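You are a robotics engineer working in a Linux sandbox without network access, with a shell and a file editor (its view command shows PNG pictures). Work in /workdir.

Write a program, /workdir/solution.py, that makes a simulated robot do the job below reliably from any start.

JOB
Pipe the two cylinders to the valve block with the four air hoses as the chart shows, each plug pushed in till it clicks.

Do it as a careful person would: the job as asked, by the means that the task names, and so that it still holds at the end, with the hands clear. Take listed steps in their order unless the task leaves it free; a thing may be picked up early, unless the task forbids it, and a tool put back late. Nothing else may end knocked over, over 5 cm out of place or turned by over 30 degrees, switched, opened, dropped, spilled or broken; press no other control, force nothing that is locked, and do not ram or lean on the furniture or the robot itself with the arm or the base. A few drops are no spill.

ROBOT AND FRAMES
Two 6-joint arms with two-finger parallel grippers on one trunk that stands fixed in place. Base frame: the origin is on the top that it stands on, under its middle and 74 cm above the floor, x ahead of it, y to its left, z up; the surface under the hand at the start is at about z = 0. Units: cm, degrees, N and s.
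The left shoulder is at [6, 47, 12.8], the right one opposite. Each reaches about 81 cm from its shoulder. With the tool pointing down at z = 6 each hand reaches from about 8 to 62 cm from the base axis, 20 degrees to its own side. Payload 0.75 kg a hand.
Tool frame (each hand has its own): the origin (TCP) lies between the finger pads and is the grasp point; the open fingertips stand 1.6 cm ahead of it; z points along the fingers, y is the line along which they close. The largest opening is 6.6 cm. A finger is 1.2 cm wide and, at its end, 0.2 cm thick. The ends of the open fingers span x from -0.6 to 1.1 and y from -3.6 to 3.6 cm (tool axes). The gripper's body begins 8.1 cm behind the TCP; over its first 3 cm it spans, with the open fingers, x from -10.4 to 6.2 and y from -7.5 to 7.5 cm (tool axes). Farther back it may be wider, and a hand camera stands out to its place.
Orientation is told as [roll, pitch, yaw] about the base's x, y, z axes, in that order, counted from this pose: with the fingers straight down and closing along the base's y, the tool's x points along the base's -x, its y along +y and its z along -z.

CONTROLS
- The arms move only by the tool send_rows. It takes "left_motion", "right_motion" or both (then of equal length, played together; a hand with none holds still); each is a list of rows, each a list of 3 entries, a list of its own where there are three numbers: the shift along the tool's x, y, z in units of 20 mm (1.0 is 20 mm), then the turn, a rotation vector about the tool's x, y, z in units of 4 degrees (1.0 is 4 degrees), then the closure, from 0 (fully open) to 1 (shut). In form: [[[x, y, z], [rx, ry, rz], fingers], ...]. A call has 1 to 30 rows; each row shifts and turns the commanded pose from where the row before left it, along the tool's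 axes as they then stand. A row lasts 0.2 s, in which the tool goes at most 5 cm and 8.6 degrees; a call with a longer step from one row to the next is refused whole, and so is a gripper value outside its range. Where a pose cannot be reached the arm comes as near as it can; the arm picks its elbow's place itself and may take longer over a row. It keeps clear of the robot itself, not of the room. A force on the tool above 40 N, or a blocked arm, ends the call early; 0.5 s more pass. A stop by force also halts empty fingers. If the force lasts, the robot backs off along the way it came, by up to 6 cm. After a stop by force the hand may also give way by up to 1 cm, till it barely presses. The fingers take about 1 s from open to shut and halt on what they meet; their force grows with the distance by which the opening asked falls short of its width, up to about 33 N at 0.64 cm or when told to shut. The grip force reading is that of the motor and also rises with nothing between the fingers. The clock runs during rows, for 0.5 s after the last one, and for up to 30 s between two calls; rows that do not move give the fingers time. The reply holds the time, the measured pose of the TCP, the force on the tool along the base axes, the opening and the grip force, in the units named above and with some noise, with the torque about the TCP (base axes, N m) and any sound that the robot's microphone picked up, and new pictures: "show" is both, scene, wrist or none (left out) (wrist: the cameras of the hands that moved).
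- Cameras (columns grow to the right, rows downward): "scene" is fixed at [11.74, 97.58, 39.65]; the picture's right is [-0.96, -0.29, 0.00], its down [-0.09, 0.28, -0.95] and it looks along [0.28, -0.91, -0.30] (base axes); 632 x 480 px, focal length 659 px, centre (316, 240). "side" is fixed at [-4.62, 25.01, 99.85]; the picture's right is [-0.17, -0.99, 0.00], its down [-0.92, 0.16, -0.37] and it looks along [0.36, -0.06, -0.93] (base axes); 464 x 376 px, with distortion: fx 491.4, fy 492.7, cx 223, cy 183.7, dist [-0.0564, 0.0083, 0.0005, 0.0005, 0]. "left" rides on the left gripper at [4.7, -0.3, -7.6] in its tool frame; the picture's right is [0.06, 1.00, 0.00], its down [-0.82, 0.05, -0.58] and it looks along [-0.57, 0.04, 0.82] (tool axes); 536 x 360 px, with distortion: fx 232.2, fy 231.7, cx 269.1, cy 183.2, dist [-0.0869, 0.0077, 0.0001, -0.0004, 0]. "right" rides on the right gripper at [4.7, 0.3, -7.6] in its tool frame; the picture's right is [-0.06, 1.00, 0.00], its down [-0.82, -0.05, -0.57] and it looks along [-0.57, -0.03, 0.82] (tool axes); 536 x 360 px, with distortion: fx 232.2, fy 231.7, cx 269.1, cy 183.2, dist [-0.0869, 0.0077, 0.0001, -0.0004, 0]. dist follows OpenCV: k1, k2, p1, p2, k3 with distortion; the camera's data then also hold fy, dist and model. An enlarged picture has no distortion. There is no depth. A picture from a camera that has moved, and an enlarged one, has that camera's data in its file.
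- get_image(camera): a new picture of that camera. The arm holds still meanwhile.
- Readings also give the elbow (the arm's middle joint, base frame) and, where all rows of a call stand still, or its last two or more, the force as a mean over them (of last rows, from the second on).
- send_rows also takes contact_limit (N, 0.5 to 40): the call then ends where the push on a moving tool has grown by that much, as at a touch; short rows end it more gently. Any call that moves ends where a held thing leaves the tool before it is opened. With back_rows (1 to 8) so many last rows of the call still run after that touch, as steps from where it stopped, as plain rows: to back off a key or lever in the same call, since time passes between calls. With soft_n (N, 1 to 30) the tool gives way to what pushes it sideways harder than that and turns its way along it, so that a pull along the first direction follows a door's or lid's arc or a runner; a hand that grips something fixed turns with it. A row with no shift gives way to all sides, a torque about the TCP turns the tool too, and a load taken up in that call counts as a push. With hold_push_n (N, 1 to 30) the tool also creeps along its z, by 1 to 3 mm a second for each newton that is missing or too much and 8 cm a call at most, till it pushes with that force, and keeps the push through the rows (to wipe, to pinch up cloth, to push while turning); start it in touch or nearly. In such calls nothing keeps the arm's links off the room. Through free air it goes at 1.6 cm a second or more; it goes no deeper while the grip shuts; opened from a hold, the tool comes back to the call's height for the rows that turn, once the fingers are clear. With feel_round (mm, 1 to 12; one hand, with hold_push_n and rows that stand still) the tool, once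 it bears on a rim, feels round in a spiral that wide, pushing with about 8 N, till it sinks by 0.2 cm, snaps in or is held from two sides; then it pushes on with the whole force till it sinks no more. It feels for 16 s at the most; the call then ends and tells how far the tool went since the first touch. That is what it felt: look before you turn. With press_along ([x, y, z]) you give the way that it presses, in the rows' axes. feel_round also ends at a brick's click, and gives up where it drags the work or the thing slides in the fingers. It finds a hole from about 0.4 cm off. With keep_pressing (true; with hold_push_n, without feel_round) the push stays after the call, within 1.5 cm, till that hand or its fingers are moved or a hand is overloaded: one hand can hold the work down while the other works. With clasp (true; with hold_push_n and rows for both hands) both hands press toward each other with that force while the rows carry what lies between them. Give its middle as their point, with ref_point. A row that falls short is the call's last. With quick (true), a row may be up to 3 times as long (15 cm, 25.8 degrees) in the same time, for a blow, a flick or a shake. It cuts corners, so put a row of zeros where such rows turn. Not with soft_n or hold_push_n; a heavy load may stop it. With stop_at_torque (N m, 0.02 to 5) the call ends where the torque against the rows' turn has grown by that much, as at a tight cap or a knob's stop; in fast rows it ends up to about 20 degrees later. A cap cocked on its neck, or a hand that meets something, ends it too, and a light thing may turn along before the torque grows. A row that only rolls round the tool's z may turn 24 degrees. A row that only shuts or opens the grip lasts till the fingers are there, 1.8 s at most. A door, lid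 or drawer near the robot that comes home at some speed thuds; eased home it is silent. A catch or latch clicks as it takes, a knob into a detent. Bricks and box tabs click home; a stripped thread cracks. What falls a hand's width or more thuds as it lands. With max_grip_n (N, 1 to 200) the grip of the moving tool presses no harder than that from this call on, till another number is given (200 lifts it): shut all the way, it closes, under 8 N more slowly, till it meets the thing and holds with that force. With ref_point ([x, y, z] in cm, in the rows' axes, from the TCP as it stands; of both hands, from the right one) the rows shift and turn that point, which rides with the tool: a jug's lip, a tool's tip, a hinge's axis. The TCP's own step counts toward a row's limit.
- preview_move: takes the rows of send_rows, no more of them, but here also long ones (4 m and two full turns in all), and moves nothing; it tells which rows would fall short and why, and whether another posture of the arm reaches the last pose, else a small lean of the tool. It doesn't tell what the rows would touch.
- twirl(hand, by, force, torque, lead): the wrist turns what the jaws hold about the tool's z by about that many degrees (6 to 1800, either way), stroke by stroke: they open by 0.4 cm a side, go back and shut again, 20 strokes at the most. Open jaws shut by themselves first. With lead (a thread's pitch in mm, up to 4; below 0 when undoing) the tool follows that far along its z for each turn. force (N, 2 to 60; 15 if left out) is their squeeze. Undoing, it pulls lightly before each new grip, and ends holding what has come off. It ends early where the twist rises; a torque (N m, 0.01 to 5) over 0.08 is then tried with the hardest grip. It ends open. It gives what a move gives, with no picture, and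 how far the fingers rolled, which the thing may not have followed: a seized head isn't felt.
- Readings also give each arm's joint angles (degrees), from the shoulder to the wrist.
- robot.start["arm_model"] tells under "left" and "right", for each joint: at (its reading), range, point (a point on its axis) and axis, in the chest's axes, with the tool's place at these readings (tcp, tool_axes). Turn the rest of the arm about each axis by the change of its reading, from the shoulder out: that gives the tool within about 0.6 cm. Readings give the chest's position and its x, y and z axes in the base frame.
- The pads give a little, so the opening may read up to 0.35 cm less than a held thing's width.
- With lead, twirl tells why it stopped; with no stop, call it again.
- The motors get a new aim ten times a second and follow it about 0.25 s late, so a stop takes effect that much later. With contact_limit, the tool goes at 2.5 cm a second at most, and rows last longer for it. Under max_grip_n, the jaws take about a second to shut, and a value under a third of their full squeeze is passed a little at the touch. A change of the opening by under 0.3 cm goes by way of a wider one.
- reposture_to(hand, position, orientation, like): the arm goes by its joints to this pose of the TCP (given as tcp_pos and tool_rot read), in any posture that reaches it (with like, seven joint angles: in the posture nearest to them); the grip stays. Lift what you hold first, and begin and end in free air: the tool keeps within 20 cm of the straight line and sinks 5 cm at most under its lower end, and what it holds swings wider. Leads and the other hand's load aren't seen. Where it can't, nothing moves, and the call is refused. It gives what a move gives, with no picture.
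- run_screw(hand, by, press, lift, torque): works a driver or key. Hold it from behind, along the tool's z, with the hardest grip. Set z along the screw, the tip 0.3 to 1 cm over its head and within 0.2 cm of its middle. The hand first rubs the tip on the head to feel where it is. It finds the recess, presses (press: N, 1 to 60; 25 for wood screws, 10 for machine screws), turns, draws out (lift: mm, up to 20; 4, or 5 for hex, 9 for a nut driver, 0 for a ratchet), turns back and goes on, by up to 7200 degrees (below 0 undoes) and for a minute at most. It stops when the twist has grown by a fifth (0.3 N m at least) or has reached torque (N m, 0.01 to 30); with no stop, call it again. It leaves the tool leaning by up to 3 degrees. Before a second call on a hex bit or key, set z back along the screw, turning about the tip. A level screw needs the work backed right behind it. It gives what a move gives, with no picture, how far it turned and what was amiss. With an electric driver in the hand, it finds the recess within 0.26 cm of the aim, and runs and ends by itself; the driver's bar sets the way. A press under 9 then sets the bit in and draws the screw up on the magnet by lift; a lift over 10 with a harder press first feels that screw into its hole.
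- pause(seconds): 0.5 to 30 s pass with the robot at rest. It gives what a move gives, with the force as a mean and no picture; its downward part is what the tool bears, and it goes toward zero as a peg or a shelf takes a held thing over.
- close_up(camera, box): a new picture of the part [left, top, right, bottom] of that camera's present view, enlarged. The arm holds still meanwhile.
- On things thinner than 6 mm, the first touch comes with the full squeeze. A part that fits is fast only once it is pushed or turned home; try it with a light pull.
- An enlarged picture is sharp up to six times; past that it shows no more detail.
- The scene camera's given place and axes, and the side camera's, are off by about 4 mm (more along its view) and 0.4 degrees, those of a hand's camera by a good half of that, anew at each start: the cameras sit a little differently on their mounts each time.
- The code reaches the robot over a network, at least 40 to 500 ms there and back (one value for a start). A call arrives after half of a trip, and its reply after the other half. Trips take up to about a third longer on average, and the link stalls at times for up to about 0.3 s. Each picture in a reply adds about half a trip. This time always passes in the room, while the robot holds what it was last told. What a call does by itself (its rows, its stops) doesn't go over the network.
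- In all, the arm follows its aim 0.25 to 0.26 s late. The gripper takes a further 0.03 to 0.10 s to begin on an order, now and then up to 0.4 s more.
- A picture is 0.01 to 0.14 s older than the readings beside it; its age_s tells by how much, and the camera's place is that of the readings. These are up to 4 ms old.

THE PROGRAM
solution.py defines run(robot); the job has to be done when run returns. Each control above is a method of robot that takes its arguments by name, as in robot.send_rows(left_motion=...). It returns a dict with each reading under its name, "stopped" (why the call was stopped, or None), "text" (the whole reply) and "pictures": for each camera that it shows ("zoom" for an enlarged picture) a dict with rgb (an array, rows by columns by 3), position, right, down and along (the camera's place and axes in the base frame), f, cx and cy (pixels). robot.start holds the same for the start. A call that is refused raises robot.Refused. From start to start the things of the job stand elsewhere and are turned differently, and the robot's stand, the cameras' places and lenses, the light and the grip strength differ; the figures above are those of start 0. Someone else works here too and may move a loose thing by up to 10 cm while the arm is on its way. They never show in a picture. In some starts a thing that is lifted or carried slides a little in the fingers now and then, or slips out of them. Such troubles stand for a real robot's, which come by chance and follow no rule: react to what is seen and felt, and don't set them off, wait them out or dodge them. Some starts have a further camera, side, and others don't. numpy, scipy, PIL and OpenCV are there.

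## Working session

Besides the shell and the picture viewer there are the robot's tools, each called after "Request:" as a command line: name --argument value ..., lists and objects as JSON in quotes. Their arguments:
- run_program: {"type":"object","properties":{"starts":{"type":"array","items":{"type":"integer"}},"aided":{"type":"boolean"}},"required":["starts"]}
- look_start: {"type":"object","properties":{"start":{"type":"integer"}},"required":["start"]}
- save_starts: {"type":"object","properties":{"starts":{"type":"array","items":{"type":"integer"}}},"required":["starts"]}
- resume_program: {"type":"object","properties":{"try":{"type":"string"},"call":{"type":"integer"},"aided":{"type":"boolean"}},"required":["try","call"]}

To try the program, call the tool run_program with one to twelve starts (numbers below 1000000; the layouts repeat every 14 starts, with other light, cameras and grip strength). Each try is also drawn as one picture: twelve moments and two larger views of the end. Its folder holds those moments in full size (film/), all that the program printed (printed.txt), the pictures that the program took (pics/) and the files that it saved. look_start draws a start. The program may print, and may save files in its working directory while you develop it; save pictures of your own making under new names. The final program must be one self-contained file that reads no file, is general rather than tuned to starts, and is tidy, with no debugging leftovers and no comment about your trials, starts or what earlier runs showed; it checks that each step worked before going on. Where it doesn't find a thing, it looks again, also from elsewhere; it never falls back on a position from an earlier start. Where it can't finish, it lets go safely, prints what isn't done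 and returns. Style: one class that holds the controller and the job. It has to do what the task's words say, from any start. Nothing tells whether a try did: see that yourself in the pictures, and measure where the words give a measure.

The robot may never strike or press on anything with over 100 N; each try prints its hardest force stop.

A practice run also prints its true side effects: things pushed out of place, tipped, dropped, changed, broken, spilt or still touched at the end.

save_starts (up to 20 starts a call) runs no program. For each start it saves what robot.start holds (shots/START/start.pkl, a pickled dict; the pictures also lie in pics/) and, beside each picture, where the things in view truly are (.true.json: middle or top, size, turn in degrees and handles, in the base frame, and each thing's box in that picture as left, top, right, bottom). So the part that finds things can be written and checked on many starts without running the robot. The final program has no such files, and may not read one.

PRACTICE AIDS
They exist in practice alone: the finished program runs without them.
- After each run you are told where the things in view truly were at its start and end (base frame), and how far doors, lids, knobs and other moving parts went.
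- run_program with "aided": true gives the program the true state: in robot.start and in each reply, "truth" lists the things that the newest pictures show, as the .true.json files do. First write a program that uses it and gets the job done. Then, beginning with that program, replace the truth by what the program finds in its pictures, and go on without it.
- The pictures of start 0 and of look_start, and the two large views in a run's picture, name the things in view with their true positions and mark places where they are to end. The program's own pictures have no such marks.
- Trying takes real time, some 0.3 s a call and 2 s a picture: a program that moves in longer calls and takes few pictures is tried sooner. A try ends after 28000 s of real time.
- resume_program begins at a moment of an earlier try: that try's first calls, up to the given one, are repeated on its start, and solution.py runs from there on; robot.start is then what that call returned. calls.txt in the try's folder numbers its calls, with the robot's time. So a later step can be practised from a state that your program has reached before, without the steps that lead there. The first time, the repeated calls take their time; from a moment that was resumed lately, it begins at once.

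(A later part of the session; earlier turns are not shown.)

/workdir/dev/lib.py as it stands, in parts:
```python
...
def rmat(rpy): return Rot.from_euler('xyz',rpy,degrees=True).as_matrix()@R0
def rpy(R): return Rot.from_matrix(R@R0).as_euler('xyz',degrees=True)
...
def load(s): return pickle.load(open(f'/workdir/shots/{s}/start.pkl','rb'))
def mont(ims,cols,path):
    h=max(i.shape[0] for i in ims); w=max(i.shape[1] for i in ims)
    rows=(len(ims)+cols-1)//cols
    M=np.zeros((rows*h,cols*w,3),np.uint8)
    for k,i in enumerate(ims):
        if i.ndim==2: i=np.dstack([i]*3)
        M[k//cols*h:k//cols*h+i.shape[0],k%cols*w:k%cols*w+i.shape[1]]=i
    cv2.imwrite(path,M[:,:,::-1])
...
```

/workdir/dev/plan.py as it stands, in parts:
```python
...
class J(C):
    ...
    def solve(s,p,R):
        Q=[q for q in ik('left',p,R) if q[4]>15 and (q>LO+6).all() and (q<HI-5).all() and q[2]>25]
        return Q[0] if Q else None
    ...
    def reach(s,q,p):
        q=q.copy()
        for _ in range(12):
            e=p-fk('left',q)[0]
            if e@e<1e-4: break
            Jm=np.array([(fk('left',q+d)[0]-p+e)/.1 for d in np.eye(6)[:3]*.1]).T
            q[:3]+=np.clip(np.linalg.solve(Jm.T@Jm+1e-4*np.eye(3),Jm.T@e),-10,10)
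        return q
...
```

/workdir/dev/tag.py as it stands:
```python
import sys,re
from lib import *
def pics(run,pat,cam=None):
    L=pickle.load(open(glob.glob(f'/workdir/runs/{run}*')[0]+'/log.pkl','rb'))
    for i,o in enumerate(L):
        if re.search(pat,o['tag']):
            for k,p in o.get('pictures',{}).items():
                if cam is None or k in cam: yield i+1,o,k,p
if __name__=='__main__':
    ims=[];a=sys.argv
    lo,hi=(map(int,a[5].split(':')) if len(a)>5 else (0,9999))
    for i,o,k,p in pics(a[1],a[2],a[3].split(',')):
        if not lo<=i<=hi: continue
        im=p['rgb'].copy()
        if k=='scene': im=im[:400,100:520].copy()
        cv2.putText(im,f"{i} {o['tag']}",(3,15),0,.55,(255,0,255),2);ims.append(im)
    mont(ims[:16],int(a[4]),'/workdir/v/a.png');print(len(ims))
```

View /workdir/v/a.png

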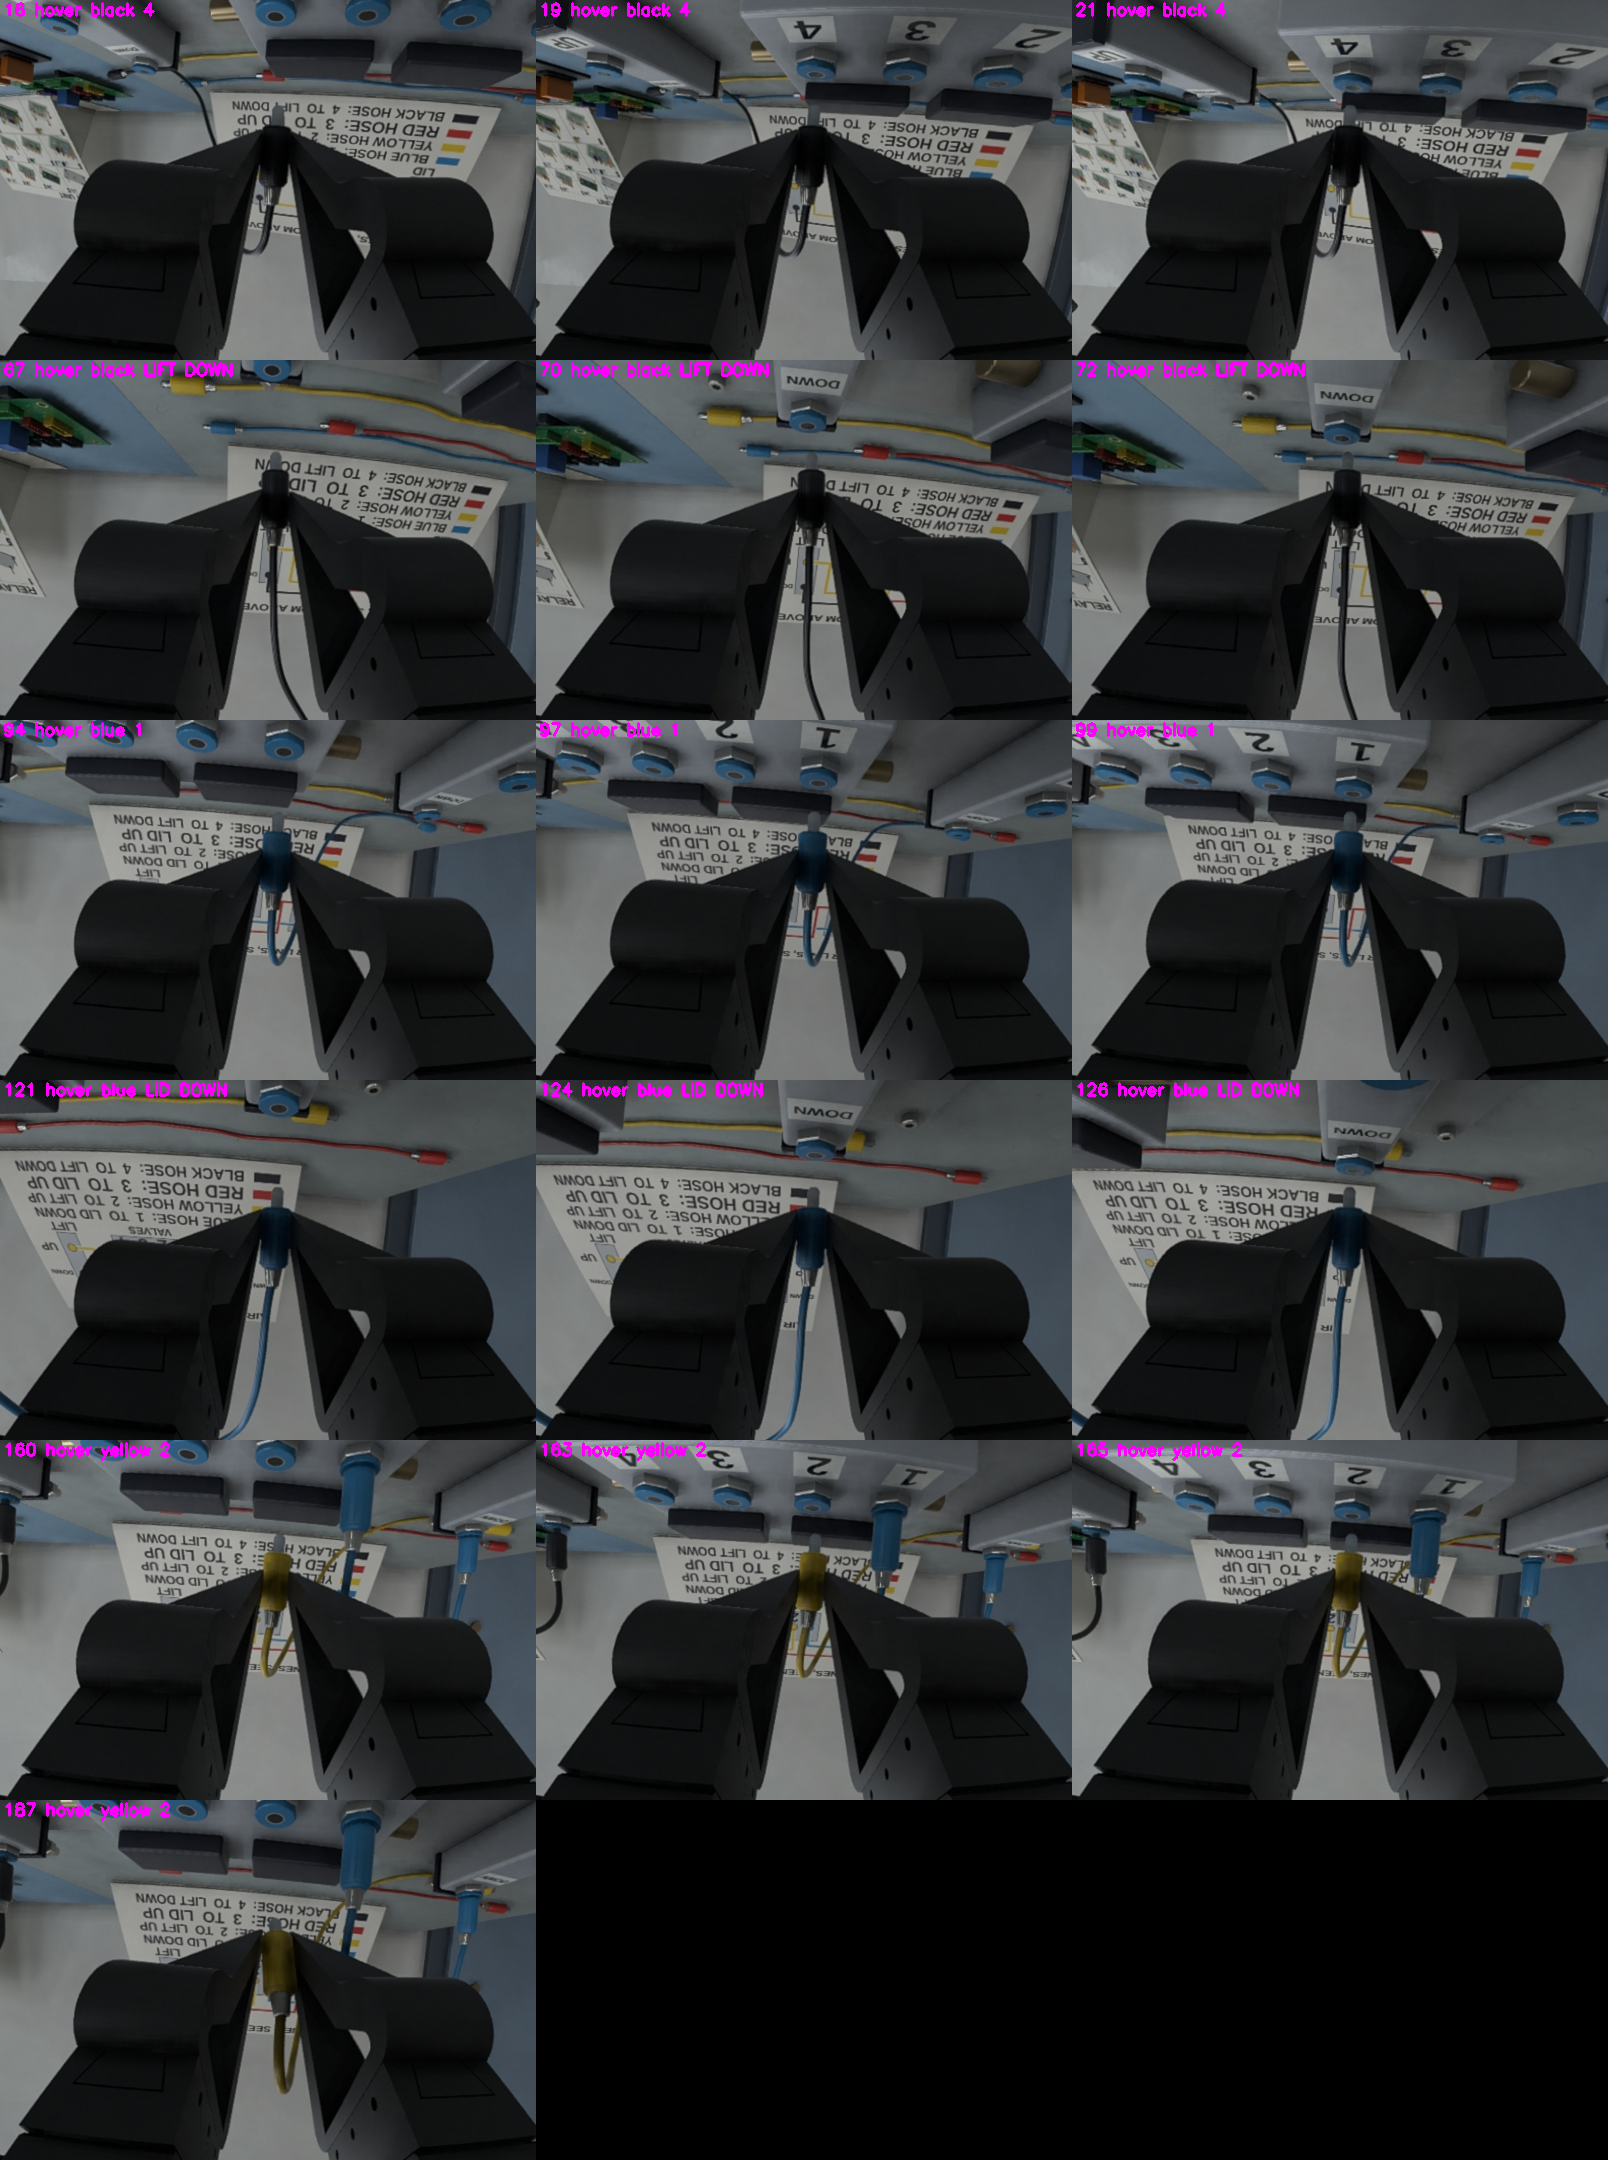

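```bash
cd /workdir/dev; cat > a.py <<'E'
from tag import *
ims=[]
for run in('007_start13','007_start7'):
    L=list(pics(run,'^hoverz'))
    for i,o,k,p in L[1::2][:5]:
        im=p['rgb'].copy();print(im.shape,p['f'],end=' ')
        im=(255*(im/255.)**.7).astype(np.uint8)
        cv2.putText(im,f"{i} {o['tag']}",(3,15),0,.45,(255,0,255),1);ims.append(im)
mont(ims,5,'/workdir/v/a.png')
E
python a.py
```

```text
(357, 536, 3) 470.7 (357, 536, 3) 470.7 (357, 536, 3) 470.7 (357, 536, 3) 470.7 (357, 536, 3) 470.7 (357, 536, 3) 470.7 (357, 536, 3) 470.7 (357, 536, 3) 470.7 (357, 536, 3) 470.7 (357, 536, 3) 470.7 
```

View /workdir/v/a.png

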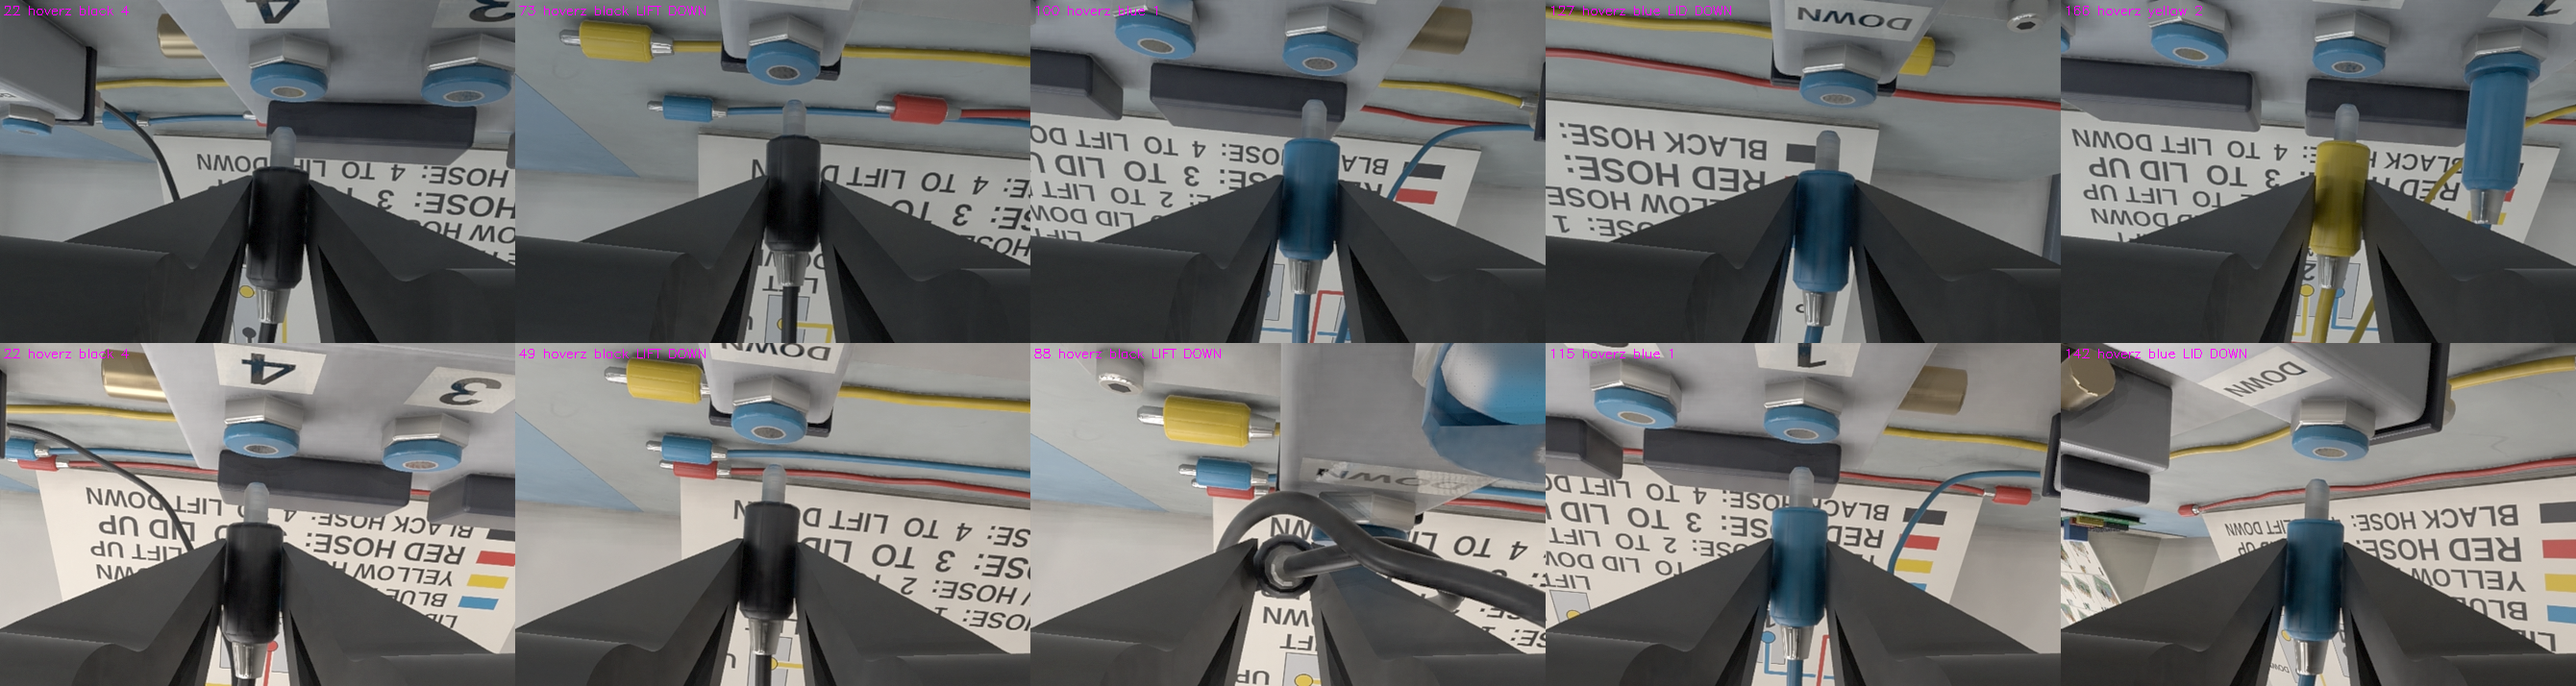

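```bash
cd /workdir
cat > dev/arm.py <<'E'
import cv2
import numpy as np
from scipy.optimize import least_squares
from scipy.spatial.transform import Rotation

UP = np.array([0.0, 0.0, 1.0])

# The plate, in its own frame: the origin lies on the table under the middle of the valve row.
PORTS = {'1': (0, 5.4), '2': (0, 1.8), '3': (0, -1.8), '4': (0, -5.4),
         'LID DOWN': (5.6, 16.4), 'LID UP': (-0.8, 16.4),
         'LIFT DOWN': (5.6, -16.4), 'LIFT UP': (-0.8, -16.4)}
PORT_TOP = 4.6
FITTINGS = np.array(
    [[-5.3, 9.7, -23, 23, 0, 0.8], [-2.8, 6.3, -7.6, 7.6, 0, 3.8], [3, 6.2, -6.6, 6.6, 0, 5],
     [2.4, 3.6, -9.8, 9.8, 1.6, 2.8]]
    + [box for y in (-16.4, 16.4) for box in ([-4, 7.6, y - 1.6, y + 1.6, 0, 3.9],
                                              [7.6, 10.2, y - 0.6, y + 0.6, 1.6, 2.8])]
    + [[x - 0.9, x + 0.9, y - 0.9, y + 0.9, 0, PORT_TOP] for x, y in PORTS.values()])
CHART_EDGE, CHART_HALF_WIDTH, CHART_HEIGHT, CHART_LEAN = 25.2, 21.0, 26.5, np.radians(27)

# The chart's eight joints, from right to left, so that the hand never passes a finished loop.
JOINTS = [('black', 'LIFT DOWN'), ('yellow', 'LIFT UP'), ('black', '4'), ('red', '3'),
          ('yellow', '2'), ('blue', '1'), ('red', 'LID UP'), ('blue', 'LID DOWN')]
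TAIL_HEADING = {'black': 68, 'yellow': 63, 'red': 62, 'blue': 66}

SHOULDER = np.array([6.0, 47.0, 12.8])
UPPER_ARM, FOREARM, HAND, ELBOW_OFFSET = 30.585, 30.0, 19.97, 11.227
JOINT_LOW = np.array([-175, -104, 2, -175, -105, -175.0])
JOINT_HIGH = np.array([175, 70, 178, 175, 126, 175.0])
FLANGE = np.array([[0, 0, 1.0], [0, 1, 0], [-1, 0, 0]])
FINGERS_DOWN = np.diag([-1.0, 1.0, -1.0])
FULL_OPENING = 6.6
GRIP_ANGLE = 60
GRIP_AHEAD = 1.2
PLUG_RADIUS, PLUG_HALF = 0.65, 2.2


def unit(v):
    return np.asarray(v, float) / np.linalg.norm(v)


def turn(axis, degrees):
    return Rotation.from_rotvec(np.asarray(axis, float) * np.radians(degrees)).as_matrix()


def spin(axis, degrees):
    """Rotation about base axis 0, 1 or 2."""
    c, s = np.cos(np.radians(degrees)), np.sin(np.radians(degrees))
    i, j = (axis + 1) % 3, (axis + 2) % 3
    m = np.eye(3)
    m[i, i], m[i, j], m[j, i], m[j, j] = c, -s, s, c
    return m


def turn_between(a, b):
    """Rotation vector in degrees, about the axes of a, that turns a into b."""
    return Rotation.from_matrix(a.T @ b).as_rotvec(degrees=True)


def level(degrees):
    return spin(2, degrees)[:, 0]


def forward(q):
    base = spin(2, -q[0])
    elbow = SHOULDER + (base @ spin(1, q[1] + ELBOW_OFFSET))[:, 2] * UPPER_ARM
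    fore = base @ spin(1, q[1] + q[2] - 90)
    axes = fore @ spin(0, -q[3]) @ spin(1, q[4]) @ spin(0, -q[5]) @ FLANGE
    return elbow + fore[:, 0] * FOREARM + axes[:, 2] * HAND, axes


def inverse(place, axes):
    """Joint angles with the wrist bent forward, or None where the pose is not within easy reach."""
    wrist = place - axes[:, 2] * HAND - SHOULDER
    far = np.linalg.norm(wrist)
    if not 14 < far < UPPER_ARM + FOREARM - 0.5 or np.hypot(*wrist[:2]) < 12:
        return None
    swing = np.degrees(np.arctan2(wrist[1], wrist[0]))
    rise = np.degrees(np.arcsin(wrist[2] / far))
    upper = np.degrees(np.arccos((UPPER_ARM ** 2 + far ** 2 - FOREARM ** 2) / (2 * UPPER_ARM * far)))
    lower = np.degrees(np.arccos((FOREARM ** 2 + far ** 2 - UPPER_ARM ** 2) / (2 * FOREARM * far)))
    lift = 90 - rise - upper - ELBOW_OFFSET
    m = (spin(2, swing) @ spin(1, lower - rise)).T @ axes @ FLANGE.T
    q = np.array([-swing, lift, lower - rise + 90 - lift, -np.degrees(np.arctan2(m[1, 0], -m[2, 0])),
                  np.degrees(np.arccos(np.clip(m[0, 0], -1, 1))), -np.degrees(np.arctan2(m[0, 1], m[0, 2]))])
    easy = (q > JOINT_LOW + 6).all() and (q < JOINT_HIGH - 4).all() and q[2] > 22 and q[4] > 18
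    return q if easy else None


def carry_wrist(q, place):
    """The first three joints that bring the TCP to place while the wrist's joints stay as in q."""
    q = q.copy()
    for _ in range(12):
        here = forward(q)[0]
        miss = place - here
        if miss @ miss < 1e-3:
            break
        slope = np.array([(forward(q + d)[0] - here) * 10 for d in np.eye(6)[:3] / 10]).T
        q[:3] += np.clip(np.linalg.solve(slope.T @ slope + 1e-4 * np.eye(3), slope.T @ miss), -10, 10)
    return q


def grip_axes(along, across, angle=GRIP_ANGLE):
    """Tool axes that hold a plug pointing along, with the jaws closing across it."""
    across = unit(across - along * (across @ along))
    third = np.cross(across, along)
    c, s = np.cos(np.radians(angle)), np.sin(np.radians(angle))
    return np.array([along * s + third * c, across, along * c - third * s]).T


def lattice(x, y, z, counts):
    spans = [np.linspace(*span, n) for span, n in zip((x, y, z), counts)]
    return np.array(np.meshgrid(*spans)).reshape(3, -1).T


HAND_BODY = np.vstack([lattice((-2.2, 2.4), (-7.5, 7.5), (-10.8, -8.1), (3, 9, 2)),
                       lattice((4, 6.2), (-1.2, 1.2), (-9.6, -7.5), (2, 2, 2)),
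                       lattice((-10.4, -4), (-2.3, 2.3), (-12.5, -8.6), (4, 3, 2)),
                       lattice((-2.7, 2.7), (-3, 3), (-21, -13), (2, 2, 3))])
FINGER_SECTIONS = ((1.6, -0.6, 0.6, 0, 0.2), (0.4, -0.8, 0.95, 0, 0.8), (-1, -1.1, 1.4, 0.1, 1.4),
                   (-2.5, -1.4, 1.9, 0.3, 2), (-4, -1.8, 2.3, 0.5, 2.4), (-5.5, -2, 2.6, 0.7, 2.6),
                   (-7, -1.5, 1.5, 0.8, 2.6))


def finger_points(opening):
    return np.array([[x, side * (opening / 2 + y), z] for z, x0, x1, y0, y1 in FINGER_SECTIONS
                     for side in (-1, 1) for x in (x0, x1) for y in (y0, y1)])


class Arm:
    def __init__(self, robot):
        self.robot = robot
        self.now = robot.start
        self.closure = 0.0
        self.origin = np.array([23.0, 15.0, 0.0])
        self.plate_axes = np.eye(3)
        self.seated = {}

    # Moving

    def call(self, name, **arguments):
        reply = getattr(self.robot, name)(**arguments)
        if 'left_tcp_pos' in reply:
            self.now = reply
        return reply

    def pose(self, hand='left'):
        axes = Rotation.from_euler('xyz', self.now[hand + '_tool_rot'], degrees=True).as_matrix()
        return np.array(self.now[hand + '_tcp_pos']), axes @ FINGERS_DOWN

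    def follow(self, poses, hand='left', **options):
        place, axes = self.pose(hand)
        closure = self.closure if hand == 'left' else 0.0
        rows = []
        for next_place, next_axes in poses:
            rows.append([(axes.T @ (next_place - place) / 2).tolist(),
                         (turn_between(axes, next_axes) / 4).tolist(), closure])
            place, axes = next_place, next_axes
        for first in range(0, len(rows), 30):
            reply = self.call('send_rows', **{hand + '_motion': rows[first:first + 30]}, **options)
            if reply['stopped']:
                break
        return reply

    def line(self, place, axes=None, step=3.0, hand='left', **options):
        start, start_axes = self.pose(hand)
        twist = np.zeros(3) if axes is None else turn_between(start_axes, axes)
        count = int(np.ceil(max(1, np.linalg.norm(place - start) / step, np.linalg.norm(twist) / 7)))
        parts = np.arange(1, count + 1) / count
        return self.follow([(start + (place - start) * t, start_axes @ turn(twist, t)) for t in parts],
                           hand, **options)

    def shift(self, by, **options):
        return self.line(self.pose()[0] + by, **options)

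    def grip(self, opening):
        self.closure = 1 - opening / FULL_OPENING
        return self.follow([self.pose()])

    def leg(self, start, end, arches):
        """Poses between two postures: the wrist's joints turn evenly, the TCP runs straight or in an arch."""
        first, last = forward(start)[0], forward(end)[0]
        best = None
        for arch in arches:
            postures = [carry_wrist(start + (end - start) * t,
                                    first + (last - first) * t + UP * arch * min(1, 4 * t, 4 - 4 * t))
                        for t in np.linspace(0, 1, 25)[1:]]
            poses = [forward(q) for q in postures]
            free = min(min(self.room(*pose, 3)) for pose in poses[1:-2])
            if not all((q > JOINT_LOW).all() and (q < JOINT_HIGH).all() for q in postures):
                free -= 10
            if best is None or free > best[0] + 0.3:
                best = free, poses
            if free > 2:
                break
        self.note('leg', round(best[0], 1), end.round())
        return best[1]

    def travel(self, *goals, arches=(0, 4, 8, 14), step=3.0):
        posture = np.array(self.now['left_joint angles'])[[0, 1, 3, 4, 5, 6]]
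        path = [forward(posture)]
        for goal in goals:
            end = inverse(*goal)
            path += self.leg(posture, end, arches)
            posture = end
        rows, last = [], path[0]
        for (a, a_axes), (b, b_axes) in zip(path, path[1:]):
            twist = turn_between(a_axes, b_axes)
            for t in np.arange(1, 13) / 12:
                pose = a + (b - a) * t, a_axes @ turn(twist, t)
                if np.linalg.norm(pose[0] - last[0]) > step or np.linalg.norm(turn_between(last[1], pose[1])) > 6.5:
                    rows.append(pose)
                    last = pose
        return self.follow(rows + [goals[-1]])

    def note(self, *words):
        pass

    # Room to move

    def on_plate(self, x, y, z=0.0):
        return self.origin + self.plate_axes @ [x, y, z]

    def port(self, name):
        return self.on_plate(*PORTS[name], PORT_TOP)

    def clearance(self, points):
        """Distance of each point from the fittings, the chart and the robot's own post and base."""
        local = (points - self.origin) @ self.plate_axes
        boxes = np.vstack([FITTINGS] + [[x - 0.7, x + 0.7, y - 0.7, y + 0.7, PORT_TOP, 9]
                                        for x, y in (PORTS[name] for name in self.seated)])
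        out = np.maximum(boxes[:, 0::2] - local[:, None], local[:, None] - boxes[:, 1::2])
        fittings = (np.linalg.norm(np.maximum(out, 0), axis=2) + np.minimum(out.max(2), 0)).min(1)
        face = (CHART_EDGE - local[:, 0]) * np.cos(CHART_LEAN) + local[:, 2] * np.sin(CHART_LEAN)
        chart = np.maximum.reduce([face, abs(local[:, 1]) - CHART_HALF_WIDTH, local[:, 2] - CHART_HEIGHT])
        post = np.hypot(points[:, 0], points[:, 1]) - 6
        base = np.hypot(*(points - SHOULDER)[:, :2].T) - np.where(points[:, 2] < 10, 11, 7)
        return np.minimum.reduce([fittings, chart, post, base])

    def room(self, place, axes, opening):
        body = place + HAND_BODY @ axes.T
        fingers = place + finger_points(opening) @ axes.T
        return min(self.clearance(body).min(), body[:, 2].min()), self.clearance(fingers).min()

    def plan_grasp(self, centre, along):
        """The best way to take a plug, as (cost, place, axes, opening, skew), or None."""
        best = None
        for skew in (0, 12, -12, 22, -22, 32, -32, 42, -42):
            opening = 2.8 + abs(skew) * 0.02
            aim = spin(2, skew) @ along
            for angle in (60, 65, 56):
                for lean in (0, 8, -8):
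                    axes = turn(aim, lean) @ grip_axes(aim, np.cross(-UP, aim), angle)
                    place = centre - along * 0.25 - axes[:, 2] * GRIP_AHEAD
                    cost = abs(angle - 60) * 0.15 + abs(lean) * 0.12 + abs(skew) * 0.1
                    if best and cost > best[0]:
                        continue
                    if inverse(place, axes) is None or inverse(place + UP * 7, axes) is None:
                        continue
                    body, fingers = self.room(place, axes, opening)
                    cost += 2 * max(0, 2 - body) + 3 * max(0, 0.8 - fingers)
                    if body > 0.5 and fingers > -0.1 and (best is None or cost < best[0]):
                        best = cost, place, axes, opening, skew
        return best

    def plan_entry(self, name, held_place, held_along):
        """The tool's axes for pushing the held plug straight down into a port, or None."""
        best = None
        wanted = -100 if name.startswith('LID') else -25
        for heading in range(-120, 46, 5):
            axes = grip_axes(-UP, np.cross(level(heading), -UP)) @ grip_axes(held_along, np.eye(3)[1]).T
            place = self.port(name) + UP * 1.2 - axes @ held_place
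            q = inverse(place, axes)
            back = place - axes[:, 2] * 4
            if q is None or inverse(back + UP * 9, axes) is None or inverse(back, axes) is None:
                continue
            body, fingers = self.room(place, axes, 2.4)
            behind = self.room(back, axes, 2.4)[0]
            cost = (abs(heading - wanted) * 0.02 + 2 * max(0, 2.5 - body) + 3 * max(0, 0.6 - fingers)
                    + max(0, 1.5 - behind) + 0.1 * max(0, 35 - q[4]))
            if body > 0.3 and fingers > 0 and (best is None or cost < best[0]):
                best = cost, axes, heading
        self.note('entry', name, best and best[::2])
        return best and best[1]
E
cat > dev/aid2.py <<'E'
import pickle
from arm import *
np.set_printoptions(precision=2,suppress=True,linewidth=160)
HELD_ALONG=np.array([np.sin(np.radians(60)),0,np.cos(np.radians(60))])
class A(Arm):
    def __init__(s,robot):
        super().__init__(robot);s.log=[];s.tag='';s.truth=robot.start.get('truth')
    def note(s,*w): print('   ',*w)
    def call(s,name,**k):
        o=super().call(name,**k);o['tag']=s.tag;o['call']=name;s.log.append(o)
        if o.get('truth') and o.get('pictures'): s.truth=o['truth']
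        if name not in('close_up','get_image'):
            h='left';ex=[l[:60] for l in o['text'].split('\n') if l.startswith(('heard','the left tool went'))]
            print(len(s.log),s.tag,o['time'],o[h+'_tcp_pos'],o[h+'_tool_rot'],'F',o[h+'_ft_force'],'w',o[h+'_gripper_width'],(o['stopped'] or '')[:70],ex or '')
        return o
    def pic(s,tag,cam='left'): s.tag=tag;return s.call('get_image',camera=cam)['pictures'][cam]
    def zoom(s,tag,u,v,k):
        s.tag=tag;w,h=268/k,180/k;u=np.clip(u,w,536-w);v=np.clip(v,h,360-h)
        return s.call('close_up',camera='left',box=[int(u-w),int(v-h),int(u+w),int(v+h)])['pictures']['zoom']
    def ends(s,col):
        hs=[t for t in s.truth if t['name']==col+' air hose'];out=[]
        for t in s.truth:
            if t['name']!=col+' hose plug': continue
            P=np.array(t['centre'])
            if not hs or any(np.linalg.norm(P-o[0])<1 for o in out): continue
            E=np.array(hs[0]['corners']);e=E[np.linalg.norm(E-P,axis=1).argmin()]
            out.append((P,unit(P-e)))
        return out
    def near(s,col,P):
        E=s.ends(col) or [(np.array(t['centre']),-UP) for t in s.truth if t['name']==col+' hose plug']
        return min(E,key=lambda e:np.linalg.norm(e[0]-P)) if E else None
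    def survey(s,col):
        s.closure=0;s.tag='go'
        s.travel((s.on_plate(12,21,29),FINGERS_DOWN))
        s.pic('survey '+col);tr=s.truth;s.zoom('surveyz '+col,300,90,2);s.truth=tr
        for c in TAIL_HEADING: s.note(c,[((P-[s.origin[0],0,0]).round(1).tolist(),a.round(1).tolist()) for P,a in s.ends(c)])
        E=[(P,a) for P,a in s.ends(col) if not any(np.linalg.norm(P-s.port(n)-UP*1.2)<.8 for n in s.seated)]
        G=[(s.plan_grasp(P,a),P,a) for P,a in E];G=[g for g in G if g[0]]
        return min(G,key=lambda g:g[0][0]-.2*g[1][1]) if G else None
    def pick(s,col,g,P,a):
        _,p,R,w,skew=g;print('== pick',col,P,a,g[0],skew)
        s.closure=1-w/6.6;s.tag='go'
        s.travel((p+UP*7,R));s.pic('pre0 '+col);s.zoom('pre1 '+col,270,150,2.5)
        e=s.near(col,P);g=e and s.plan_grasp(*e)
        if not g: return False
        _,p,R,w,skew=g;s.closure=1-w/6.6
        s.line(p+UP*2.2,R);s.zoom('pre2 '+col,270,150,3);s.tag='down'
        s.line(p+UP*.7,R,step=1)
        s.shift(-UP*1.7,step=.4,contact_limit=6)
        s.closure=1;s.shift(-UP*.15);s.grip(0)
        s.shift(UP*7);s.zoom('held '+col,272,158,2.8);s.note(s.near(col,P))
        return 1<s.now['left_gripper_width']<1.4
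    def hang(s,col,n):
        s.tag='hang';d=level(TAIL_HEADING[col]);R=spin(2,TAIL_HEADING[col])@FINGERS_DOWN
        p,R0=s.pose()
        far=s.port(n)*[1,1,0]+d*27
        s.travel((s.on_plate(10,30,20),R0),(s.on_plate(8,26,31),spin(2,-30)@FINGERS_DOWN),(s.on_plate(9,24,31),R),step=3.5)
        s.pic('hang '+col,'scene');s.note(s.ends(col))
        R=turn(np.cross(UP,d),-12)@R
        for z in(26,24,22):
            if inverse(far+UP*z,R) is not None: return [(far+UP*z,R)]
        s.note('no far');return []
    def insert(s,col,n,via):
        hp=np.array([0,0,GRIP_AHEAD])+HELD_ALONG*.25
        R=s.plan_entry(n,hp,HELD_ALONG);p=s.port(n)+UP*1.2-R@hp;back=-R[:,2]*[1,1,0]
        s.tag='carry';s.travel(*via,(p+UP*11+back*2.5,R))
        s.line(p+UP*3+back*.5,R,step=2)
        for j in range(3):
            if j==0: s.pic(f'hover {col} {n}');s.zoom(f'hplug {col} {n}',272,158,2.8)
            if j<2: s.zoom(f'hring {col} {n}',276,(55,75)[j],3)
            s.zoom(f'hboth {col} {n}',274,125,1.9)
            Pc,ac=s.near(col,s.pose()[0]);tip=Pc+2.2*ac
            d=s.port(n)+UP*(1.0,.6,.4)[j]-tip;s.note('d',d,ac,[t.get('tilt') for t in s.truth if t.get('centre')==Pc.tolist()])
            s.shift(d,step=1)
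        s.tag='feed'
        o=s.call('send_rows',left_motion=[[[0,0,0],[0,0,0],1]]*5,hold_push_n=20,feel_round=4,press_along=(s.pose()[1].T@-UP).tolist())
        s.zoom(f'seat {col} {n}',272,150,2.8);s.note(s.near(col,s.pose()[0]))
        if 'snap' in o['text']: s.seated[n]=col
        s.tag='off';s.grip(2.5);s.shift(-R[:,2]*4);s.pic(f'left {col} {n}')
        p=s.pose()[0];s.tag='off'
        R2=turn(R[:,1],0)@R
        s.shift(UP*12+back*2)
    def run(s):
        x=[t for t in s.truth if t['name'] in('plug-in relay',)][0]['centre'][0]-8.5
        s.origin=np.array([x,15,0]);print('O',s.origin)
        s.line(np.array([25,-40,25.]),FINGERS_DOWN,hand='right')
        s.travel((np.array([22,17,30.]),FINGERS_DOWN));s.pic('plate');s.zoom('platez',268,100,1.7)
        for col,n in JOINTS:
            for k in range(2):
                g=s.survey(col)
                if g and s.pick(col,*g): break
                print('NO PICK',col,g)
            else: continue
            via=s.hang(col,n) if col not in s.seated.values() else []
            s.insert(col,n,via);s.pic('after '+col,'scene')
        s.closure=0;s.travel((s.on_plate(-1,8,31),FINGERS_DOWN));s.pic('end');print('DONE',s.seated)
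E
cat > solution.py <<'E'
import sys; sys.path.insert(0,'/workdir/dev')
from aid2 import *
def run(robot):
    c=A(robot)
    try: c.run()
    finally: pickle.dump(c.log,open('log.pkl','wb'))
E
cat > dev/fake.py <<'E'
# kinematic stand-in for the robot: catches programming errors before a real try
import sys,time;sys.path.insert(0,'/workdir/dev')
from arm import *
import lib,ctl,json,glob
class Fake:
    class Refused(Exception): pass
    def __init__(s,n):
        s.start=lib.load(n);s.o=dict(s.start);T=[]
        for f in glob.glob(f'/workdir/shots/{n}/pics/*.true.json'):
            j=json.load(open(f)); T+=j if isinstance(j,list) else j['things']
        s.start['truth']=s.o['truth']=T;s.o['stopped']=None;s.o['text']='heard: snap'
    def send_rows(s,**k):
        o=s.o=dict(s.o);o['pictures']={}
        for h in('left','right'):
            p=np.array(o[h+'_tcp_pos']);R=lib.rmat(o[h+'_tool_rot']);q=np.array(o[h+'_joint angles'])[[0,1,3,4,5,6]]
            for d,r,g in k.get(h+'_motion',[]):
                assert np.linalg.norm(d)<=2.5 and np.linalg.norm(r)<=2.15,(d,r)
                p=p+R@d*2;R=R@turn(r,4);o['time']=round(o['time']+.2,1);o[h+'_gripper_width']=1.18 if g==1 else round(6.6*(1-g),2)
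                Q=ctl.ik(h,p,R)
                if not Q: print('UNREACHABLE',p);continue
                q2=min(Q,key=lambda x:abs(x-q).sum())
                if abs(q2-q).max()>25: print('JUMP',q,q2)
                q=q2
            o[h+'_tcp_pos']=p.round(2).tolist();o[h+'_tool_rot']=lib.rpy(R).round(2).tolist();o[h+'_joint angles']=np.insert(q,2,0).tolist()
        return o
    def get_image(s,camera): return dict(s.o,pictures=s.start['pictures'])
    def close_up(s,camera,box): return dict(s.o,pictures={'zoom':s.start['pictures']['left']})
if __name__=='__main__':
    import aid2
    class B(aid2.A):
        def near(s,col,P): return super().near(col,P) if s.closure<1 else (s.pose()[0],-UP)
    for n in map(int,sys.argv[1:]):
        t=time.time();B(Fake(n)).run();print('cpu',time.time()-t)
E
cd dev; for n in 1 7 13; do python fake.py $n | grep -E "leg -|leg [01]\.|entry|UNRE|JUMP|NO |no far|== |cpu|Error|DONE" | cut -c1-150 | head -50; done
```

```text
== pick black [40.5 41.7  0.7] [0. 1. 0.] 2.16 -12
    entry LIFT DOWN (np.float64(1.1280905149997504), -35)
== pick yellow [31.3 26.7  0.6] [-0.05  1.    0.  ] 0.0 0
    entry LIFT UP (np.float64(4.915191351016025), -60)
    leg 1.9 [ 88.  -2. 123. -85.  24.  99.]
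== pick black [40.5 41.7  0.7] [0. 1. 0.] 2.16 -12
    entry 4 (0.0, -25)
== pick red [41.7 35.4  0.6] [0. 1. 0.] 4.85233157026954 -22
    entry 3 (0.0, -25)
== pick yellow [31.3 26.7  0.6] [-0.05  1.    0.  ] 0.0 0
    entry 2 (0.0, -25)
== pick blue [35.4 28.4  0.6] [0. 1. 0.] 0.0 0
    entry 1 (0.0, -25)
== pick red [41.7 35.4  0.6] [0. 1. 0.] 4.85233157026954 -22
    entry LID UP (2.6, 30)
== pick blue [35.4 28.4  0.6] [0. 1. 0.] 0.0 0
    entry LID DOWN (0.1, -105)
DONE {'LIFT DOWN': 'black', 'LIFT UP': 'yellow', '4': 'black', '3': 'red', '2': 'yellow', '1': 'blue', 'LID UP': 'red', 'LID DOWN': 'blue'}
cpu 5.320844411849976
JUMP [ 64.   46.7  16.3   0.2 117.9  63.8] [ 62.91  32.08  42.93   0.07 105.86  62.64]
== pick black [44.8 40.3  0.7] [0. 1. 0.] 0.0 0
    entry LIFT DOWN (0.1, -30)
== pick yellow [41.  36.4  0.6] [0. 1. 0.] 0.0 0
    entry LIFT UP (np.float64(0.0002978483019058231), -25)
== pick black [44.8 40.3  0.7] [0. 1. 0.] 0.0 0
    entry 4 (0.0, -25)
== pick red [51.7 36.   0.6] [0. 1. 0.] 4.852331570269549 -22
    entry 3 (0.0, -25)
== pick yellow [41.  36.4  0.6] [0. 1. 0.] 0.0 0
    entry 2 (0.0, -25)
== pick blue [48.5 36.   0.6] [0. 1. 0.] 0.96 0
    entry 1 (0.0, -25)
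== pick red [51.7 36.   0.6] [0. 1. 0.] 4.852331570269549 -22
    entry LID UP (0.0, -100)
== pick blue [48.5 36.   0.6] [0. 1. 0.] 0.96 0
    entry LID DOWN (0.0, -100)
DONE {'LIFT DOWN': 'black', 'LIFT UP': 'yellow', '4': 'black', '3': 'red', '2': 'yellow', '1': 'blue', 'LID UP': 'red', 'LID DOWN': 'blue'}
cpu 5.798862934112549
== pick black [40.  36.   0.7] [0. 1. 0.] 0.0 0
    entry LIFT DOWN (0.1, -30)
== pick yellow [36.3 34.2  0.6] [0. 1. 0.] 2.2935018372356017 22
    entry LIFT UP (0.4, -45)
== pick black [40.  36.   0.7] [0. 1. 0.] 0.0 0
    entry 4 (0.0, -25)
== pick red [40.8 47.7  0.6] [-0.15  0.99  0.  ] 0.0 0
    entry 3 (0.0, -25)
== pick yellow [36.3 34.2  0.6] [0. 1. 0.] 2.2935018372356017 22
    entry 2 (0.0, -25)
== pick blue [43.2 35.9  0.6] [-0.1   0.99  0.  ] 0.96 0
    entry 1 (0.0, -25)
== pick red [40.8 47.7  0.6] [-0.15  0.99  0.  ] 0.0 0
    entry LID UP (0.3, -115)
== pick blue [43.2 35.9  0.6] [-0.1   0.99  0.  ] 0.96 0
    entry LID DOWN (0.0, -100)
DONE {'LIFT DOWN': 'black', 'LIFT UP': 'yellow', '4': 'black', '3': 'red', '2': 'yellow', '1': 'blue', 'LID UP': 'red', 'LID DOWN': 'blue'}
cpu 6.156278848648071
```

Request:
run_program --starts '[13]' --aided true

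```text
start 13: the program ran to its end; ended at 417 s after 286 calls; force stops 0; side effects: none; picture: runs/008_start13/film.png
truly, at the start (base frame, cm): blue air hose middle [43.4, 15.0, 0.3]; blue hose plug middle [43.2, 35.9, 0.6], turned -175.0 degrees; blue hose plug middle [43.5, -6.0, 0.6], turned 1.0 degrees; yellow air hose middle [36.5, 13.3, 0.3]; yellow hose plug middle [36.3, 34.2, 0.6], turned 0.0 degrees; yellow hose plug middle [36.6, -7.7, 0.6], turned -180.0 degrees; red air hose middle [41.1, 26.9, 0.4]; red hose plug middle [40.8, 47.7, 0.6], turned -172.0 degrees; red hose plug middle [41.0, 6.2, 0.6], turned 7.0 degrees; black air hose middle [40.0, 15.0, 0.3]; black hose plug middle [40.0, 36.0, 0.7], turned -180.0 degrees; black hose plug middle [40.0, -6.0, 0.7], turned 1.0 degrees; red fuse middle [25.8, -22.8, 1.9], turned -90.0 degrees; plug-in relay middle [31.8, -22.8, 2.0], turned -90.0 degrees; air line chart middle [58.2, 15.0, 13.3], turned -90.0 degrees; yellow fuse middle [25.8, -27.6, 1.9], turned -90.0 degrees
truly, at the end (base frame, cm): blue air hose middle [36.3, 40.2, 8.2]; blue hose plug middle [28.6, 31.8, 6.4], turned -109.0 degrees; blue hose plug middle [43.7, 40.4, 0.6], turned 17.0 degrees; yellow air hose middle [29.2, 6.0, 11.0]; yellow hose plug middle [22.5, -1.5, 5.8], turned -38.0 degrees; yellow hose plug middle [23.4, 16.9, 5.9], turned 121.0 degrees; red air hose middle [31.6, 49.0, 0.8]; red hose plug middle [22.8, 40.6, 0.7], turned 53.0 degrees; red hose plug middle [42.1, 39.5, 0.8], turned -24.0 degrees; black air hose middle [32.5, 5.3, 11.3]; black hose plug middle [28.9, -1.5, 5.8], turned -28.0 degrees; black hose plug middle [23.3, 9.6, 5.8], turned 142.0 degrees; power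 converter middle [25.8, -37.2, 1.8], turned -90.0 degrees; logic card middle [25.8, -32.4, 2.3], turned -90.0 degrees; plug-in relay middle [31.8, -37.2, 2.0], turned -90.0 degrees; terminal plug middle [19.8, -34.0, 1.7], turned -90.0 degrees
 355.7 [22.8, 20.66, 9.54] [0.0, -54.0, -26.8] F [-0.1, -1.1, 2.3] w 2.79  
256 down 357.3 [22.6, 20.73, 7.97] [0.6, -53.4, -27.3] F [-0.3, -0.4, 1.8] w 2.79  
257 down 359.1 [22.5, 20.77, 6.26] [-0.3, -53.3, -26.5] F [0.6, -0.2, 2.2] w 2.79  
258 down 360.1 [22.02, 20.37, 6.17] [-0.3, -53.5, -27.6] F [-2.7, -2.7, 2.0] w 1.16  
259 down 361.1 [22.01, 20.36, 6.16] [-0.3, -53.5, -27.6] F [-1.7, -1.8, 3.9] w 1.16  
260 down 362.5 [22.41, 21.09, 12.19] [1.9, -52.6, -28.9] F [0.3, 1.0, -2.4] w 1.16  
    (array([23.5, 21.5, 12.2]), array([ 0.16, -0.1 , -0.98]))
    leg 3.1 [-21. -41. 145.  52.  48. -76.]
    leg 3.9 [ 13. -17.  92.  -0. 105. -17.]
    leg 12.4 [ 17. -14.  89.  -0. 105.  83.]
262 hang 370.1 [32.01, 39.21, 31.18] [-0.1, 1.1, 62.5] F [-3.2, 0.1, -2.9] w 1.19  
263 hang 371.2 [32.04, 39.14, 31.23] [-0.1, 1.3, 66.1] F [-3.4, 0.5, -3.0] w 1.19  
    [(array([32.1, 39.3, 30.9]), array([-0.25, -0.71, -0.66])), (array([43.4, 31.1,  1. ]), array([ 0.45, -0.84, -0.3 ]))]
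    entry LID DOWN (0.0, -100)
    leg 12.6 [ -9.  -6.  92. -10.  88.  57.]
    leg 10.8 [ -10.   -9.  130.   55.   89. -127.]
265 carry 378.8 [30.65, 36.62, 18.57] [-13.6, -51.6, -80.5] F [-0.2, 0.4, 0.8] w 1.19  
266 carry 380.2 [29.81, 34.57, 17.84] [0.8, -59.4, -100.1] F [-0.3, 0.4, 1.2] w 1.19  
267 carry 382.3 [29.06, 32.73, 9.68] [0.8, -60.4, -100.8] F [0.7, 0.4, 0.4] w 1.19  
    d [-0.31 -0.26 -2.3 ] [-0.04 -0.29 -0.96] [17]
272 hboth blue LID DOWN 385.2 [28.89, 32.55, 7.43] [1.0, -60.5, -101.1] F [1.0, 0.8, 1.6] w 1.19  
    d [-0.21 -0.06 -0.5 ] [-0.04 -0.29 -0.96] [17]
275 hboth blue LID DOWN 387.0 [28.7, 32.44, 7.02] [1.1, -60.5, -101.2] F [-0.1, 1.0, 1.3] w 1.19  
    d [-0.01  0.02 -0.19] [-0.04 -0.28 -0.96] [17]
277 hboth blue LID DOWN 388.5 [28.67, 32.41, 6.87] [1.0, -60.5, -101.3] F [1.1, 0.5, 1.9] w 1.19  
278 feed 406.3 [28.55, 32.37, 5.77] [1.5, -61.5, -96.2] F [4.6, -0.8, 4.7] w 1.2  ['the left tool went since the first touch: [-0.18, -0.09, -0.']
    (array([28.8, 31.8,  6.3]), array([ 0.05, -0.1 , -0.99]))
280 off 407.9 [28.06, 32.42, 5.77] [1.2, -61.1, -97.4] F [-2.1, 6.1, 11.2] w 2.39  
281 off 409.1 [28.35, 35.74, 7.08] [-1.5, -60.7, -95.0] F [0.0, -0.3, -2.8] w 2.48  
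283 off 411.2 [28.46, 37.42, 18.81] [-1.9, -60.9, -94.6] F [0.1, -0.2, -2.5] w 2.48  
    leg 9.1 [ 56. -11.  87.  -0. 105.  56.]
285 after blue 416.8 [22.25, 23.22, 31.28] [0.8, -0.9, -0.1] F [-1.9, 2.4, -3.2] w 6.62  
DONE {'LIFT DOWN': 'black', 'LIFT UP': 'yellow', '4': 'black', '2': 'yellow'}
```

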